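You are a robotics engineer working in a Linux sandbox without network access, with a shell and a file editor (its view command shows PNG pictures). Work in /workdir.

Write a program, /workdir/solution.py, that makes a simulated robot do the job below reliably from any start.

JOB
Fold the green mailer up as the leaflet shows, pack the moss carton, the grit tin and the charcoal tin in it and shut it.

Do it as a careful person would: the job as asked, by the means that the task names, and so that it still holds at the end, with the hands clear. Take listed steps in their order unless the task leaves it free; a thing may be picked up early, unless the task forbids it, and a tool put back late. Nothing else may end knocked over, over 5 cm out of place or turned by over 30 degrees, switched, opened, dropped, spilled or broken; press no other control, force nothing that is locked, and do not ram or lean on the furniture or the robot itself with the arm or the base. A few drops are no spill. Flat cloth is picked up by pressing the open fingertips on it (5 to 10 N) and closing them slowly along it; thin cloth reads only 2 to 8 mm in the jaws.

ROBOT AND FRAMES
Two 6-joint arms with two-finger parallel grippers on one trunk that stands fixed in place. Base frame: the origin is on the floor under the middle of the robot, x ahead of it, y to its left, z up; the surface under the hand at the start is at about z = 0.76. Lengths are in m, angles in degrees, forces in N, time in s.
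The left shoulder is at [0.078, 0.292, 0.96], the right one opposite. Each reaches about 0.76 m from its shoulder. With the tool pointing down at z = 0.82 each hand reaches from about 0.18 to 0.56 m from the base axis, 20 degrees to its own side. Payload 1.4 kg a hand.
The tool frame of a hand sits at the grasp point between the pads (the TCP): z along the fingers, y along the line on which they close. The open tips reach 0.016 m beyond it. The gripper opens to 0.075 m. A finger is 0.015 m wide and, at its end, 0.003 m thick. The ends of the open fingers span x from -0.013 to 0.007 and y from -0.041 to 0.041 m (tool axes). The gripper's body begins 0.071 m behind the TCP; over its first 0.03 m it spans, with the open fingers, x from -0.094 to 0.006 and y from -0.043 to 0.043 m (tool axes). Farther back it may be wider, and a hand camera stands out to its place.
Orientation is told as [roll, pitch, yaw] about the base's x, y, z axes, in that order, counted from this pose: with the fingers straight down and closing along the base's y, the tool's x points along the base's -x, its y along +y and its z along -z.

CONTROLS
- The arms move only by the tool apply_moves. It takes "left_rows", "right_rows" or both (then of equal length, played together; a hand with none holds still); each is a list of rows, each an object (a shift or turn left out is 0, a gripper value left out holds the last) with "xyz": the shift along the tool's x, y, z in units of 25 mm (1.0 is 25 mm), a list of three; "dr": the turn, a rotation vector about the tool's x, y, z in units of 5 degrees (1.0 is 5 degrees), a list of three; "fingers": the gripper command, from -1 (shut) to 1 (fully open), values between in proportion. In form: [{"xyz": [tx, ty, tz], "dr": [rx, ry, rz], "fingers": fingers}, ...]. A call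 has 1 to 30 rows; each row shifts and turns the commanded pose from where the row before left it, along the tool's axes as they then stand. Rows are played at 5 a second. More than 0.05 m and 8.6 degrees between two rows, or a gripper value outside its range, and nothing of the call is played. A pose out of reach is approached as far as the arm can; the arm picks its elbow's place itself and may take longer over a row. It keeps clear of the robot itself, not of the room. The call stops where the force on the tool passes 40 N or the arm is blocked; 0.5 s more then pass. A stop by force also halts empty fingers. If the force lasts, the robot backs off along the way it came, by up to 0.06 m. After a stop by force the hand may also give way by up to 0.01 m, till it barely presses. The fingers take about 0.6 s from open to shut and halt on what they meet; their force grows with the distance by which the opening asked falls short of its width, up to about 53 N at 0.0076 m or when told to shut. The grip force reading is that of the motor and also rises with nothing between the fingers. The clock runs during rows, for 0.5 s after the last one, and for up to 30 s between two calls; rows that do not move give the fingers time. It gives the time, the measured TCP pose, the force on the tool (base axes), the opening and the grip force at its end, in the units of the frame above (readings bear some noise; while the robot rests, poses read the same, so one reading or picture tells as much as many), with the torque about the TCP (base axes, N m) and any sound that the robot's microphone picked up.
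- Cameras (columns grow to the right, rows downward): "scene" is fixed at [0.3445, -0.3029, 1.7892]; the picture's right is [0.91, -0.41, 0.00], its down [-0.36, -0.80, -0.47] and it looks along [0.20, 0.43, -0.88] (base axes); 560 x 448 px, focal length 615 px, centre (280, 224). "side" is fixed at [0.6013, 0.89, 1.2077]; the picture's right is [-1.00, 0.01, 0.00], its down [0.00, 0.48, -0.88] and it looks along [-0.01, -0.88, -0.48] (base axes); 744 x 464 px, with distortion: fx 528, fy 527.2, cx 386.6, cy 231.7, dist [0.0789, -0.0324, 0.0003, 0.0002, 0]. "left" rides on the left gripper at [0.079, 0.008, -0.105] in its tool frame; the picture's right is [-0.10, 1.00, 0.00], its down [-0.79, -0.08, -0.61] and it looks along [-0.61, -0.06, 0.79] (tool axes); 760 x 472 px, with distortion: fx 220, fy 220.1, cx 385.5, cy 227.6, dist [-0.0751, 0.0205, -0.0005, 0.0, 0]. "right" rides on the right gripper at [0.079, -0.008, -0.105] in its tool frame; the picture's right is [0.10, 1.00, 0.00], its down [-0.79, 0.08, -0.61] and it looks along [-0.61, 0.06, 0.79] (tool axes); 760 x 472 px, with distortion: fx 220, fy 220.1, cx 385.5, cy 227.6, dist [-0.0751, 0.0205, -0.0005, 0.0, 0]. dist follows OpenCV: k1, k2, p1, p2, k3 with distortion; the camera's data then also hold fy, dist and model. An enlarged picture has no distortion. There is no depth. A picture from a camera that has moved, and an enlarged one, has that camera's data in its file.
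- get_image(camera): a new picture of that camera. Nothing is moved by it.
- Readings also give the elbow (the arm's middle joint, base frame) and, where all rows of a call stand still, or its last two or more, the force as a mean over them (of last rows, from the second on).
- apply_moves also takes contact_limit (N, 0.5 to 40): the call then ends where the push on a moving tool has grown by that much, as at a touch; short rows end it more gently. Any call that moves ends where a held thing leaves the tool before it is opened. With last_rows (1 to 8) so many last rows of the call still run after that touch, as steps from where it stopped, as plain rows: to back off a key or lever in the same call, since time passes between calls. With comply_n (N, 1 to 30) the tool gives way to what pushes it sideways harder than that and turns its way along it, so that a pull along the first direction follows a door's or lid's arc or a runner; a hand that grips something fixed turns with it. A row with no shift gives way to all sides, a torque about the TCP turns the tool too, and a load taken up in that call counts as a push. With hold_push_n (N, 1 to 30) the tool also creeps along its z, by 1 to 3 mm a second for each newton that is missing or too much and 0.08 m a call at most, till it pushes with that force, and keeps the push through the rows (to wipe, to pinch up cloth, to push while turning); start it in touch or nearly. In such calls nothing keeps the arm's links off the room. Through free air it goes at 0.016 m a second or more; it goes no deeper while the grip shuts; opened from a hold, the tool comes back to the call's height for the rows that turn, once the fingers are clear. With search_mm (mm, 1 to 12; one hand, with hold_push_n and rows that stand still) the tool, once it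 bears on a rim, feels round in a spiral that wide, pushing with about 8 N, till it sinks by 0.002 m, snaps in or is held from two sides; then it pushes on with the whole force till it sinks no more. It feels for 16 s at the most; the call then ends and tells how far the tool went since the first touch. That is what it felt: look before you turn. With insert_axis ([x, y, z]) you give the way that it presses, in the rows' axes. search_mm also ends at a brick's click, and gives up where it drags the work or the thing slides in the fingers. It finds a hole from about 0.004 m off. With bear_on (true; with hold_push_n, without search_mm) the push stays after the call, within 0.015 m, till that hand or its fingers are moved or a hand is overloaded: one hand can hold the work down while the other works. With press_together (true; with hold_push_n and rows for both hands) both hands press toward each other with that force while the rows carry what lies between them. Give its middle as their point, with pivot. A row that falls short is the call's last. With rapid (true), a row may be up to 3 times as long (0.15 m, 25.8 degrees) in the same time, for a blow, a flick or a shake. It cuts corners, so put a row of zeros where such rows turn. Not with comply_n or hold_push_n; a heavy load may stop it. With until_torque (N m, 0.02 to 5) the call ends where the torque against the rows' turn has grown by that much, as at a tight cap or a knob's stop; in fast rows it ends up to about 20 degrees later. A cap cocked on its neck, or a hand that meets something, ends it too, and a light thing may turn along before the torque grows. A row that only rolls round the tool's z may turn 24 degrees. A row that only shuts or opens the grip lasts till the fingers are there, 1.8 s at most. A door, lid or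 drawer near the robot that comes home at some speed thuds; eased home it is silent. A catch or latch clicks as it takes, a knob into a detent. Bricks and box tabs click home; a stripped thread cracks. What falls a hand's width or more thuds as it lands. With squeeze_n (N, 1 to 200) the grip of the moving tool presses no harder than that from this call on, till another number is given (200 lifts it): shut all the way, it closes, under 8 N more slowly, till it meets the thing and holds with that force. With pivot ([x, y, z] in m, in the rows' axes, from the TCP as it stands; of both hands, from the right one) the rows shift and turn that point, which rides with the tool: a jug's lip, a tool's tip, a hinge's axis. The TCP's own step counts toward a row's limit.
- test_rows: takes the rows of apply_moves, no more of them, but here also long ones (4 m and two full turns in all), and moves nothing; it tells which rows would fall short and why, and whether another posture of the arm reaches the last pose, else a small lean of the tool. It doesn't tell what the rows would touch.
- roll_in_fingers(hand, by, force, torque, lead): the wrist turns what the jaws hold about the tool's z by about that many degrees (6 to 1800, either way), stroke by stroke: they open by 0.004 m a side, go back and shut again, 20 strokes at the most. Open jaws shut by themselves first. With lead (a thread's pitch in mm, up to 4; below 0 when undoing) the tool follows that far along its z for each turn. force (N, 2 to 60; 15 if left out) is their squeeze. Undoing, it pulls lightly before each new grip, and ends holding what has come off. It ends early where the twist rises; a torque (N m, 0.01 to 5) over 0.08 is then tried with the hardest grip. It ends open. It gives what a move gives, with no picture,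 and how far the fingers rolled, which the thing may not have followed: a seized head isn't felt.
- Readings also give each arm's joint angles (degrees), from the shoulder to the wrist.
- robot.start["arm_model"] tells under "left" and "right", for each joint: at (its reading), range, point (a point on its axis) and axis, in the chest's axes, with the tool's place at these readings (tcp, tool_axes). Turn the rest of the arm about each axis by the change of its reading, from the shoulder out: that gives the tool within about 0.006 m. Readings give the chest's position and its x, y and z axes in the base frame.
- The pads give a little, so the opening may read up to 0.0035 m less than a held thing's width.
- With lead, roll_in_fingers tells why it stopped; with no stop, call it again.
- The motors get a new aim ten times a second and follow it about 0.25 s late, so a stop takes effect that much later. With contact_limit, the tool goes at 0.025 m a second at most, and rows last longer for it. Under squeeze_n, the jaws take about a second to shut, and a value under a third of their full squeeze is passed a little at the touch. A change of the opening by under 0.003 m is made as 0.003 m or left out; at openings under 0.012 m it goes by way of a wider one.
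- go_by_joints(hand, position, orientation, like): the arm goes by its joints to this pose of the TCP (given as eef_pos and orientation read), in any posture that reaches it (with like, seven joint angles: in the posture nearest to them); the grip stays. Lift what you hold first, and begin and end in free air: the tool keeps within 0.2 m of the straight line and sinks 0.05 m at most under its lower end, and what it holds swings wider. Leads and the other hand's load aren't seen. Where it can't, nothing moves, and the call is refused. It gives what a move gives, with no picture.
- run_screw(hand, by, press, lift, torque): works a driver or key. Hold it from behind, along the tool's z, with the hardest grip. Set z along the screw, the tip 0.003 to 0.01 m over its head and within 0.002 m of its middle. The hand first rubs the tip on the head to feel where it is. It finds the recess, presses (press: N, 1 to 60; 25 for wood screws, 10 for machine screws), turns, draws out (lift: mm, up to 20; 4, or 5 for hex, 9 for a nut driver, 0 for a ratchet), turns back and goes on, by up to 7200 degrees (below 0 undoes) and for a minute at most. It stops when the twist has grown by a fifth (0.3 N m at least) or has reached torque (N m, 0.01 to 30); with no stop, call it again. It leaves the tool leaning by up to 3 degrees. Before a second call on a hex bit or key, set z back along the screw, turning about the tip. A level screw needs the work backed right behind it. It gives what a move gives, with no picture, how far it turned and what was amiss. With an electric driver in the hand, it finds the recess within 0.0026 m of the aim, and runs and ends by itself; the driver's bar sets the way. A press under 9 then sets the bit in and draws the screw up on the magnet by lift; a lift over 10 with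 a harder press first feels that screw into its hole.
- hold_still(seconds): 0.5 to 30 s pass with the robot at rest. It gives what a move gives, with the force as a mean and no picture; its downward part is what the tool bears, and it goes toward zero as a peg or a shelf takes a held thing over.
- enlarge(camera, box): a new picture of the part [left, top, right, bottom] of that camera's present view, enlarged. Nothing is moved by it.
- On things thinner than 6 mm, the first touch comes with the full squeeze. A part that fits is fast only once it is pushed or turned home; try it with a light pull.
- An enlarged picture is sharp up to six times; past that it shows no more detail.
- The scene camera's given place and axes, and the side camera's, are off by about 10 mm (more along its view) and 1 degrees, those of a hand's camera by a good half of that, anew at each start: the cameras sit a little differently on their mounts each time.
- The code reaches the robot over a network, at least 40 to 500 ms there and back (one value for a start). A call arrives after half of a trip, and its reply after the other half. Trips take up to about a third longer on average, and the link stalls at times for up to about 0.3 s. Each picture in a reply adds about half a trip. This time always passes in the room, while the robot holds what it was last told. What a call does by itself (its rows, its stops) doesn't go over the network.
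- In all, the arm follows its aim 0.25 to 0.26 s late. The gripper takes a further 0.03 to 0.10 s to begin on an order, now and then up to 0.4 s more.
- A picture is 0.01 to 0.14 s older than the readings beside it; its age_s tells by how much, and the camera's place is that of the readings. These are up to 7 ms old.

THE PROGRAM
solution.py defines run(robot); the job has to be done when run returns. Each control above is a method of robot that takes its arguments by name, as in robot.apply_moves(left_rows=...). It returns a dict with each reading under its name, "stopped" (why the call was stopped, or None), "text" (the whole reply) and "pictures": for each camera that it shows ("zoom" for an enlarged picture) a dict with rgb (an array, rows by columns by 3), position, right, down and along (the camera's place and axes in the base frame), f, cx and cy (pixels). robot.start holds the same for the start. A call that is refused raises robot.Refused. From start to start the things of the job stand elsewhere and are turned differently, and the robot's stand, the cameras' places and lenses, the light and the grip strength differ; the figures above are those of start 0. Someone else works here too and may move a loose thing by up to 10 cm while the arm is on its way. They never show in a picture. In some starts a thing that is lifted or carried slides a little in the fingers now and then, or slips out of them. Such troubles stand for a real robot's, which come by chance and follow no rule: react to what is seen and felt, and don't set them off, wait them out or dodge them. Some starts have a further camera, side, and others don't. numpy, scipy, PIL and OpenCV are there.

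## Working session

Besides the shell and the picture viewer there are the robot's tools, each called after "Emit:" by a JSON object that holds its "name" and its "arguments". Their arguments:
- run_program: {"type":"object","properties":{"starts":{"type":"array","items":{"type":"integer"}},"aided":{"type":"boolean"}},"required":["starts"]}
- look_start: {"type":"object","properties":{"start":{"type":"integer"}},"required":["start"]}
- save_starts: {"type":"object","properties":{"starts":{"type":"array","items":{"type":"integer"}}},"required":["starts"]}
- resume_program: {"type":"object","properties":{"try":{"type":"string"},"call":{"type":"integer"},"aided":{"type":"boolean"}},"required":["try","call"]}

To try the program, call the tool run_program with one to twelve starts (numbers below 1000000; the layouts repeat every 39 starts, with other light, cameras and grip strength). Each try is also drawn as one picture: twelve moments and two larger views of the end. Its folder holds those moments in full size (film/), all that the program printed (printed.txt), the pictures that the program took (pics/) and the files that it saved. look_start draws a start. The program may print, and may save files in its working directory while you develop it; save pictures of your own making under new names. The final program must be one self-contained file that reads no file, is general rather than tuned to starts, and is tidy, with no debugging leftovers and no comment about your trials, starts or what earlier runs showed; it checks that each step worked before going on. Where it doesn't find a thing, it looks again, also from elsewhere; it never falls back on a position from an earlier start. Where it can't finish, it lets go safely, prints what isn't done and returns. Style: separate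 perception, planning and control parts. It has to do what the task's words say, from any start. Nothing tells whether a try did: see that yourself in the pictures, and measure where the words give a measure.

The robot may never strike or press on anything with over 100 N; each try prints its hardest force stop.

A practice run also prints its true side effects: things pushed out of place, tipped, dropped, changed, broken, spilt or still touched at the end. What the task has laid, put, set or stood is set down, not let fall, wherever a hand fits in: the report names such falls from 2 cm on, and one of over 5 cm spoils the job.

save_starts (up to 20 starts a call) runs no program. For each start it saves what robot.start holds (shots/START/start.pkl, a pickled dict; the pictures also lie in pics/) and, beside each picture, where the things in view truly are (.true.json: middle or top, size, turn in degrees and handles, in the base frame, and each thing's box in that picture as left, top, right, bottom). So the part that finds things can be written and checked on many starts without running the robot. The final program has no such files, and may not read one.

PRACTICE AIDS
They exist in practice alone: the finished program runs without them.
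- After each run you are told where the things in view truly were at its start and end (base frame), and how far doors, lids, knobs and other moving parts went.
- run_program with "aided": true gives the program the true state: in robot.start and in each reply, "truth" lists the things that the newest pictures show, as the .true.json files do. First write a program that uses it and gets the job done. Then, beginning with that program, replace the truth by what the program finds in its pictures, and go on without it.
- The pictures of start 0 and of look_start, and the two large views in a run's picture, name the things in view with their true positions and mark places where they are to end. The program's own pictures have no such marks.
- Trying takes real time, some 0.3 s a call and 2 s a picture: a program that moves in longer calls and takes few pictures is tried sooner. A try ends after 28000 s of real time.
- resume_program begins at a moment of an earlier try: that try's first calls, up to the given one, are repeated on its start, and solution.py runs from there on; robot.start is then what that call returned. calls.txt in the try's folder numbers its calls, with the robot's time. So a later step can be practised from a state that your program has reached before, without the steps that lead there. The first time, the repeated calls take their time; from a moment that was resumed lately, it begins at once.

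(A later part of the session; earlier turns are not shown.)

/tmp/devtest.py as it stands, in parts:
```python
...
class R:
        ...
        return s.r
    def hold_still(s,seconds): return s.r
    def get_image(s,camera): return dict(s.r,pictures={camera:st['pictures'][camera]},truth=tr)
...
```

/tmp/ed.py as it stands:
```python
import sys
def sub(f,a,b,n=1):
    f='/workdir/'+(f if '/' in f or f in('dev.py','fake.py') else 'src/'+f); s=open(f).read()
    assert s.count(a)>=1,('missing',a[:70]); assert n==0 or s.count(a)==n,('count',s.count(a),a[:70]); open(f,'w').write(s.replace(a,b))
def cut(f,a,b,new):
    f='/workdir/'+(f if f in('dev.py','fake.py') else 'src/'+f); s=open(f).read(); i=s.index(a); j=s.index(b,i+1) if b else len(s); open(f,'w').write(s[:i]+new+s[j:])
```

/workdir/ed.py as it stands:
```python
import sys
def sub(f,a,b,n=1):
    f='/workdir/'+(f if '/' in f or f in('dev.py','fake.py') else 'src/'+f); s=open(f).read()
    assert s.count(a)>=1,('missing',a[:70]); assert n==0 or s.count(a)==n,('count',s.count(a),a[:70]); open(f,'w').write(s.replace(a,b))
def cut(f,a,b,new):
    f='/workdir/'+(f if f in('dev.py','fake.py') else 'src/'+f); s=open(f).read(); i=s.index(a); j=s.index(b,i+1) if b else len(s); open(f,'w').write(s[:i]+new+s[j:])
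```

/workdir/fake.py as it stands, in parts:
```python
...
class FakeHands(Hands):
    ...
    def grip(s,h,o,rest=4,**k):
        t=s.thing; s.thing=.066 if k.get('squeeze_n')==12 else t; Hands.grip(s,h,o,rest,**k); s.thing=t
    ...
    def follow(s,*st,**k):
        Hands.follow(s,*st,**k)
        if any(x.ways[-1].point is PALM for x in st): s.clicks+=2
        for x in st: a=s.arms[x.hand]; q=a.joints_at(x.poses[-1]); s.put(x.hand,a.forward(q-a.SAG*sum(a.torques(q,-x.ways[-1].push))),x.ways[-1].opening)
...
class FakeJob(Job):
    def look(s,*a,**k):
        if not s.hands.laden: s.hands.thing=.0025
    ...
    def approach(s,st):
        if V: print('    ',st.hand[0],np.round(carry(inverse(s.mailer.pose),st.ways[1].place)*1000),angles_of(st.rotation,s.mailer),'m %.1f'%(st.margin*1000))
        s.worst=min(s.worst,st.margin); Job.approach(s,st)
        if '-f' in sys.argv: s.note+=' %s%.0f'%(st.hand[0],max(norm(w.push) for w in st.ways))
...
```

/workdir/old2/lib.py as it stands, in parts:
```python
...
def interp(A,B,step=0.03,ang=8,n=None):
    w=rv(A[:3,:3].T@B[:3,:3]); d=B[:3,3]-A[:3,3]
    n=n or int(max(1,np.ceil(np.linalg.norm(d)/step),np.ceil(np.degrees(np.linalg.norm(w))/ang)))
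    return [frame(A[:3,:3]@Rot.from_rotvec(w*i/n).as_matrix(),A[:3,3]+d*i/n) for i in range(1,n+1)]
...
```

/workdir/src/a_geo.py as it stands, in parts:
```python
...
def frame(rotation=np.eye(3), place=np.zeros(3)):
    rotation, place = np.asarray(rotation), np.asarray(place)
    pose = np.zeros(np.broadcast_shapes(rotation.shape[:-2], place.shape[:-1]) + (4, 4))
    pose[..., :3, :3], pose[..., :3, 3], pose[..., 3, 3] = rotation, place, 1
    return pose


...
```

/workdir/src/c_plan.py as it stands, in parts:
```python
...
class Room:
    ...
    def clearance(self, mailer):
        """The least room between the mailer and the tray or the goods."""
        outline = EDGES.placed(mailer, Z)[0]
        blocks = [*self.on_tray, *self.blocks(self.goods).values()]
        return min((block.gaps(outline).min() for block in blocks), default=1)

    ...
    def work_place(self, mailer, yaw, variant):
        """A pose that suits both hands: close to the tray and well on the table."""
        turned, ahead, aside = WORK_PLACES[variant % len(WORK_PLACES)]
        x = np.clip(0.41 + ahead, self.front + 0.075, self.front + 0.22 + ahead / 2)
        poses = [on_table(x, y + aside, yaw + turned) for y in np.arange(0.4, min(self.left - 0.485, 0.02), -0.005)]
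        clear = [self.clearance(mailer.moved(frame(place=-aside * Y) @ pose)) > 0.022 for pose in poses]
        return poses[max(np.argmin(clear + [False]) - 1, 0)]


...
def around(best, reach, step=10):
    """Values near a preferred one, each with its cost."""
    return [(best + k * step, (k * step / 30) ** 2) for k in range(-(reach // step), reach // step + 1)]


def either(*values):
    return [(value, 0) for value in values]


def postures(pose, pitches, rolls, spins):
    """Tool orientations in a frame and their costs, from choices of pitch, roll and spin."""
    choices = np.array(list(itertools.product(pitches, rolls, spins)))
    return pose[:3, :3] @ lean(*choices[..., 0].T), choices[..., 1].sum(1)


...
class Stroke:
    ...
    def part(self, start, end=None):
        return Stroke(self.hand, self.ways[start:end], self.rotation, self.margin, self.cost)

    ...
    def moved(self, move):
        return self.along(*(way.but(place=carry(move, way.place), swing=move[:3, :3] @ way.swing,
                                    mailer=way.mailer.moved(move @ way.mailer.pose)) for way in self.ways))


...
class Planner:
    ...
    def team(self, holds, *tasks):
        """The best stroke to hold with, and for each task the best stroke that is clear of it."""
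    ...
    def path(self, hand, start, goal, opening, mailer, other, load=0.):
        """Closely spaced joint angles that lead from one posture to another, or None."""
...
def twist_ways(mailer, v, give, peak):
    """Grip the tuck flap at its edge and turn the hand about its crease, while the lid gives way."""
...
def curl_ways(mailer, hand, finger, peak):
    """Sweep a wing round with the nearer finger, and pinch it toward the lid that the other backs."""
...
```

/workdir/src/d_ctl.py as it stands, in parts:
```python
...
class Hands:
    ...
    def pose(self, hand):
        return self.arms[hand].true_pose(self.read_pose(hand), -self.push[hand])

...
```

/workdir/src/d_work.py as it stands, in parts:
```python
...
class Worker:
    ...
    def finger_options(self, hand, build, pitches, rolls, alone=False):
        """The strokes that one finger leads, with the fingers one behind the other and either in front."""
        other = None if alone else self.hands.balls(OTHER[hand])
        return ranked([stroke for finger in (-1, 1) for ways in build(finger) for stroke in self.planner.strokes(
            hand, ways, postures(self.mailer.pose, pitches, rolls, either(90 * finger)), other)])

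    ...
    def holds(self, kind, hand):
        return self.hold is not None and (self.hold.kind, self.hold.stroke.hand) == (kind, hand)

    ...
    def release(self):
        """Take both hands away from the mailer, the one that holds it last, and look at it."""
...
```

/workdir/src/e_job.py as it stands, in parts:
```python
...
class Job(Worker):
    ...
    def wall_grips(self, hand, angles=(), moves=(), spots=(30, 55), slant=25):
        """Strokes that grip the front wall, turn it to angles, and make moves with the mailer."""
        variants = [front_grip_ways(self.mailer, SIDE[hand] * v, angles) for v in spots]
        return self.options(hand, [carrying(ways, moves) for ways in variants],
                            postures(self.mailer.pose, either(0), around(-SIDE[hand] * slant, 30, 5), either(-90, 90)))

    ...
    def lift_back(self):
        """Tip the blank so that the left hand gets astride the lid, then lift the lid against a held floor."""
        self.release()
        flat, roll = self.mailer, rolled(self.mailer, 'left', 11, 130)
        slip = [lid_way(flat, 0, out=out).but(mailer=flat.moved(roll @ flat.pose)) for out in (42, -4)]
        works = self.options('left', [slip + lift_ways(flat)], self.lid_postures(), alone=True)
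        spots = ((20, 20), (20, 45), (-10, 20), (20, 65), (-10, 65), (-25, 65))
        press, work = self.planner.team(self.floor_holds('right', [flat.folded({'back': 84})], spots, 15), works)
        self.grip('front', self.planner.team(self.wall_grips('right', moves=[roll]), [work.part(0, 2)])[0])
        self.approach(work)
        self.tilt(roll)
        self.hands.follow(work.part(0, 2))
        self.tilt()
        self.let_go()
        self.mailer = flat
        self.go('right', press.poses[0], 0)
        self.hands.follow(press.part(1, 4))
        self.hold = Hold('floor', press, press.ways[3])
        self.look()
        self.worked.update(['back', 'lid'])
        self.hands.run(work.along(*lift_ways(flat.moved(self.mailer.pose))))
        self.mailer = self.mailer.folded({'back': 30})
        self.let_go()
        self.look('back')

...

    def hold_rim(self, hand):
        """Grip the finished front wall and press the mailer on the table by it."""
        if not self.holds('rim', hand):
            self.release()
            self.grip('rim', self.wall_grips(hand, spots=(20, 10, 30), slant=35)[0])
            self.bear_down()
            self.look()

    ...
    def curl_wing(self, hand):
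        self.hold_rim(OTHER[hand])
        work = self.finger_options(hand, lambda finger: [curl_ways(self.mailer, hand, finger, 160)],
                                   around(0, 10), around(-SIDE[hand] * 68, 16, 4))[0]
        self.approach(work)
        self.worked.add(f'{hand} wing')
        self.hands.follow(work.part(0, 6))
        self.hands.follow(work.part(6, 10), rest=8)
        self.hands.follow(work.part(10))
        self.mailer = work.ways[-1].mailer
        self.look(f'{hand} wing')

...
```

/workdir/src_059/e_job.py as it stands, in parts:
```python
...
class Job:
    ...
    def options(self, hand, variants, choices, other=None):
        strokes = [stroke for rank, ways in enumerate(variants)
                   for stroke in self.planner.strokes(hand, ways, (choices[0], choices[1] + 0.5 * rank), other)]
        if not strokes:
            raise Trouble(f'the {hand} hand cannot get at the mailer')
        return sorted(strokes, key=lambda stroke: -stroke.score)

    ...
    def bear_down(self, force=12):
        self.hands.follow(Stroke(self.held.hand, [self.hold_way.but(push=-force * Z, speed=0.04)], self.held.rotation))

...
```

```bash
cd /workdir; python3 - <<'E'
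import sys; sys.path.insert(0,'/workdir')
from ed import *
sub('c_plan.py','''        clear = [self.clearance(mailer.moved(frame(place=-aside * Y) @ pose)) > 0.022 for pose in poses]''','''        clear = [self.clearance(mailer.moved(frame(place=-aside * Y) @ pose))
                 > np.interp(pose[1, 3], [0.17, 0.25], [0.036, 0.02]) for pose in poses]''')
E
cat fall; time ./fall
```

```text
#!/bin/bash
export OMP_NUM_THREADS=1
(python3 fake.py 0,2,4,6,8,10,12,14,16,18,20,22,24 "$@" > f1.txt 2>&1 & python3 fake.py 1,3,5,7,9,11,13,15,17,19,21,23 "$@" > f2.txt 2>&1; wait); cat f1.txt f2.txt | cut -c1-220
0 [431. 105.] 659s ll-4 lriw-5 lliw-5 pct-7/17s
2 [410.   5.] 698s lriw-5 lliw-5 pgt-9 pct-5 brw!finger_options:ranked smwb-4
4 [410. -55.] 635s lriw-5 lliw-5 pmc-4 pct-5
6 [392. 110.] 664s lriw-5 rlsw-5 lliw-5 pct-5
8 [410. -45.] 651s lriw-5 lliw-5 pct-5
10 [410. -10.] 658s lriw-5 lliw-5 pct-5 blw-3
12 [410.  25.] 662s lriw-5 lliw-5 pct-5 blw-3
14 [410. -55.] 653s lriw-5 lliw-5 pct-5 blw-5
16 [410.  75.] 659s lriw-5 lliw-5 pct-5
18 [410. -30.] 652s lriw-5 lliw-5 pct-5
20 [410.  -5.] 737s lriw-5 lliw-5 pmc* pgt* pct-5 brw!finger_options:ranked smwb-4
22 [410. -50.] 653s lriw-5 lliw-5 pct-5 blw-5
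24 [410.  80.] 664s lriw-5 lliw-5 pgt-3 pct-5
1 [400. -40.] 654s lriw-5 lliw-5 pct-5
3 [410.  55.] 660s lriw-5 lliw-5 pct-5
5 [410. 115.] 672s ll-4 lriw-5 lliw-5 pct-5
7 [410. -20.] 654s lriw-5 lliw-5 pgt-4/7s pct-5 blw-3
9 [410.  10.] 686s lriw-5 lliw-5 pct-5/9s btf!options:ranked/8s
11 [410.  70.] 661s lriw-5 lliw-5 pgt-5 pct-5
13 [410. 105.] 669s rfw/7s lriw-5 lliw-5 pct-5
15 [396. 110.] 691s lriw-5 lliw-5 pct* pct-5
17 [410.  85.] 648s lriw-5 lliw-5 pct-5
19 [410. -15.] 655s lriw-5 lliw-5 pct-5 blw-3
21 [402.  25.] 758s lriw-5 lliw-5 pgt* pct-5 btf!options:ranked/9s btf!options:ranked/9s
23 [410. 125.] 666s ll-4 lriw-5 lliw-5 pct-5
real	4m56.495s
user	9m35.075s
sys	0m4.570s
```

```bash
cd /workdir; export OMP_NUM_THREADS=1; (python3 fake.py 2,9 -e > f1.txt 2>&1 & python3 fake.py 21,20 -e > f2.txt 2>&1; wait); cat f1.txt f2.txt | cut -c1-220; cat fall.txt | head -30
```

```text
  ! bend the right wing right best [-10, 64, -90]: 10:arm=-4 10:reach=-3 9:reach=-2 8:reach=0 7:reach=4
  ! bend the right wing right best [-10, 84, 90]: 10:arm=-3 3:reach=-2 4:reach=-2 2:reach=-1 1:reach=-1
2 [410.   5.] 698s lriw-5 lliw-5 pgt-9 pct-5 brw!finger_options:ranked smwb-4
  ! bend the tuck flap right best [0, 60, -90]: 11:arm=-6 1:arm=-6 5:arm=-5 4:arm=-5 10:arm=-5
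  ! bend the tuck flap right best [0, 60, -90]: 8:right wing=-22 11:arm=-22 5:arm=-20 4:arm=-20 10:arm=-20
9 [410.  10.] 686s lriw-5 lliw-5 pct-5/9s btf!options:ranked/9s
  ! bend the tuck flap right best [0, 60, -90]: 11:arm=-6 1:arm=-5 1:reach=-5 2:reach=-5 5:arm=-5
  ! bend the tuck flap right best [0, 60, -90]: 8:right wing=-22 11:arm=-22 5:arm=-20 4:arm=-20 10:arm=-20
  ! bend the tuck flap right best [0, 60, 90]: 8:beam=-8 8:reach=-7 7:reach=6 12:reach=12 9:reach=12
  ! bend the tuck flap right best [0, 60, 90]: 8:reach=-3 8:beam=-1 7:reach=9 5:tuck=10 1:tuck=10
21 [402.  25.] 758s lriw-5 lliw-5 pgt* pct-5 btf!options:ranked/9s btf!options:ranked/9s
  ! bend the right wing right best [-10, 64, -90]: 10:arm=-4 10:reach=-2 9:reach=-0 8:reach=2 7:reach=5
  ! bend the right wing right best [-10, 84, 90]: 10:arm=-3 4:reach=-2 3:reach=-2 11:reach=-1 0:reach=-1
20 [410.  -5.] 737s lriw-5 lliw-5 pmc* pgt* pct-5 brw!finger_options:ranked smwb-4
0 [434. 217.] 14s lo17 raise_front FAILED the right hand cannot get at the mailer @['raise_front', 'floor_holds', 'options']
2 [410. -55.] 395s lo20 rf9 so23 rb5 overbend 1 le-2 re-4 rs6 ro-5 ls6 lo-5 pack FAILED the moss carton is out of reach @['pack', 'pack_good']
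4 [422.  52.] 15s lo19 raise_front FAILED no finger gets at the front edge @['raise_front', 'lever', 'edge_options']
6 [417. 257.] 14s lo21 raise_front FAILED no finger gets at the front edge @['raise_front', 'lever', 'edge_options']
8 [410. -55.] 418s lo18 rf8 so23 rb5 overbend 1 le-2 re-4 rs6 ro-5 ls6 lo-5 pack FAILED the grit tin is out of reach @['pack', 'pack_good']
10 [410. -45.] 583s lo21 rf1 so23 rb3 overbend 1 le-2 re-4 rs5 ro-5 ls6 lo-5 pack -8 rw5 tuck 1 lw-4 shut 4
12 [421. 264.] 30s lo21 raise_front FAILED the right hand cannot get at the mailer @['raise_front', 'floor_holds', 'options']
14 [410. -55.] 417s lo18 rf9 so23 rb5 overbend 1 le-3 re-2 rs6 ro-5 ls6 lo-5 pack FAILED the grit tin is out of reach @['pack', 'pack_good']
16 [413. 254.] 12s lo21 raise_front FAILED no finger gets at the front edge @['raise_front', 'lever', 'edge_options']
18 [410. -55.] 578s lo21 rf7 so23 rb4 overbend 1 le-2 re-2 rs6 ro-5 ls6 lo-5 pack -8 rw5 tuck 1 lw-4 shut 4
20 [410. -15.] 393s lo21 rf3 so23 rb-2 overbend 1 le-2 re-2 rs8 ro-5 ls7 lo-5 pack FAILED the moss carton is out of reach @['pack', 'pack_good']
22 [410. -55.] 581s lo21 rf5 so23 rb1 overbend 1 le-2 re-2 rs8 ro-5 ls6 lo-5 pack -8 rw5 tuck 1 lw-4 shut 4
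24 [422. 187.] 31s lo21 raise_front FAILED the right hand cannot get at the mailer @['raise_front', 'floor_holds', 'options']
1 [400.  35.] 82s lo12 rf7 so23 raise_back FAILED the left hand cannot get at the mailer @['raise_back', 'options']
3 [410.  40.] 580s lo21 rf3 so23 rb2 overbend 1 le-2 re-3 rs6 ro-5 ls6 lo-5 pack -8 rw1 tuck 1 lw-4 shut 3
5 [423. 237.] 14s lo21 raise_front FAILED no finger gets at the front edge @['raise_front', 'lever', 'edge_options']
7 [413. 141.] 14s lo21 raise_front FAILED no finger gets at the front edge @['raise_front', 'lever', 'edge_options']
9 [410. -20.] 567s lo21 rf3 so23 rb3 overbend 1 le-2 re-2 rs6 ro-5 ls6 lo-5 pack -8 rw5 tuck 1 lw-4 shut 4
11 [410.  60.] 416s lo21 rf-2 so23 rb-3 overbend 1 le-2 re-2 rs6 ro-5 ls6 lo-5 pack FAILED the grit tin is out of reach @['pack', 'pack_good']
13 [417. 225.] 32s lo21 raise_front FAILED the right hand cannot get at the mailer @['raise_front', 'floor_holds', 'options']
15 [410. 289.] 31s lo20 raise_front FAILED the right hand cannot get at the mailer @['raise_front', 'floor_holds', 'options']
17 [419. 242.] 21s lo99 raise_front FAILED the right hand cannot get at the mailer @['raise_front', 'floor_holds', 'options']
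19 [417.  33.] 15s lo18 raise_front FAILED no finger gets at the front edge @['raise_front', 'lever', 'edge_options']
21 [402. 154.] 30s lo21 raise_front FAILED the hands would be in the way of each other @['raise_front', 'team']
23 [415. 198.] 14s lo21 raise_front FAILED no finger gets at the front edge @['raise_front', 'lever', 'edge_options']
```

```bash
cd /workdir; python3 - <<'E'
import sys; sys.path.insert(0,'/workdir')
from ed import *
cut('e_job.py','    def hold_rim(','        self.approach(work)\n        self.hands.follow(work.part(0, 2))\n        self.hands.grip(\'right\', 0)','''    def hold_rim(self, hand, works):
        """Press the mailer down by its front wall, clear of the other hand's work; returns the best stroke for that."""
        if self.holds('rim', hand):
            with contextlib.suppress(NoWay):
                return works()[0]
        self.release()
        grips = self.wall_grips(hand, spots=(20, 10, 30, 42), slant=35)
        self.grip('rim', self.planner.team(grips, works(alone=True))[0])
        self.bear_down()
        self.look()
        return works()[0]

    def tuck_options(self, alone=False):
        variants = [twist_ways(self.mailer, v, give, peak)
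                    for give, peak in ((18, 110), (22, 108), (22, 102)) for v in (-40, -10)]
        choices = postures(self.mailer.pose, either(0), around(30, 30, 5), either(-90, 90))
        return self.options('right', variants, choices, alone)

    def wing_options(self, hand, alone=False):
        return self.finger_options(hand, lambda finger: [curl_ways(self.mailer, hand, finger, 160)],
                                   around(0, 10), around(-SIDE[hand] * 68, 16, 4), alone)

    def bend_tuck(self):
        work = self.hold_rim('left', self.tuck_options)
''')
cut('e_job.py','        self.hold_rim(OTHER[hand])','        self.approach(work)','''        work = self.hold_rim(OTHER[hand], functools.partial(self.wing_options, hand))
''')
E
export OMP_NUM_THREADS=1; (python3 fake.py 2,9,14 -e > f1.txt 2>&1 & python3 fake.py 21,20,5 -e > f2.txt 2>&1; wait); cat f1.txt f2.txt | cut -c1-220
```

```text
2 [410.   5.] 654s lriw-5 lliw-5 pgt-9 pct-5
9 [410.  10.] 649s lriw-5 lliw-5 pct-5/9s blw-5
14 [410. -55.] 653s lriw-5 lliw-5 pct-5 blw-5
21 [392.  25.] 677s lriw-5 lliw-5 pgt* pct-5
20 [410.  -0.] 691s lriw-5 lliw-5 pmc* pgt* pct-5
5 [410. 115.] 672s ll-4 lriw-5 lliw-5 pct-5
```

```bash
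cd /workdir; sed -i 's/    def hold_still(s,seconds): return s.r/    def hold_still(s,seconds): return s.r\n    def go_by_joints(s,hand,position,orientation,like): s.r=dict(s.r,**{hand+"_eef_pos":position,hand+"_orientation":orientation}); return s.r/' /tmp/devtest.py; ./mk end 1150; cd /tmp/devtest; rm -f *; OMP_NUM_THREADS=1 timeout 500 python3 /tmp/devtest.py x; grep -v "KEY\|TXT" log.txt | grep -v "^   [0-9]" | cut -c1-150 | head -30
```

```text
== find the mailer and the goods 0 0s real 0
   anchor 2 l [0. 0. 0.] [0. 0. 0.] 
   anchor 4 r [0. 0. 0.] [0. 0. 0.] 
  gauge [29.7 -0.3  0.   0.   0.   1. ] table 0.248 0.538
8 6s LOOK ag0.90 [370 115] -18 e0.0/0.0 mv0  
== raise the front wall 8 6s real 0
12 9s LOOK ag0.90 [370 115] -18 e0.0/0.0 mv0  
17 15s LOOK ag0.90 [420 115] -18 e50.0/0.0 mv0  
21 18s LOOK ag0.90 [420 115] -18 e50.0/0.0 mv0  
25 21s LOOK ag0.90 [420 115] -18 e50.0/0.0 mv0  
FAILED 27 Trouble('the finger has slid over the edge of the front wall') ['raise_front', 'lever']
  RECOVER 27
33 36s LOOK ag0.90 [420 115] -18 e50.0/0.0 mv0  
37 39s LOOK ag0.90 [420 115] -18 e50.0/0.0 mv0  
== raise the front wall 37 39s real 2
41 42s LOOK ag0.90 [420 115] -18 e50.0/0.0 mv0  
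FAILED 43 Trouble('the finger has slid over the edge of the front wall') ['raise_front', 'lever']
  RECOVER 43
49 57s LOOK ag0.90 [420 115] -18 e50.0/0.0 mv0  
53 60s LOOK ag0.90 [420 115] -18 e50.0/0.0 mv0  
== raise the front wall 53 60s real 3
57 63s LOOK ag0.90 [420 115] -18 e50.0/0.0 mv0  
FAILED 59 Trouble('the finger has slid over the edge of the front wall') ['raise_front', 'lever']
  RECOVER 59
65 78s LOOK ag0.90 [420 115] -18 e50.0/0.0 mv0  
69 81s LOOK ag0.90 [420 115] -18 e50.0/0.0 mv0  
== raise the front wall 69 81s real 3
73 84s LOOK ag0.90 [420 115] -18 e50.0/0.0 mv0  
FAILED 75 Trouble('the finger has slid over the edge of the front wall') ['raise_front', 'lever']
  RECOVER 75
```

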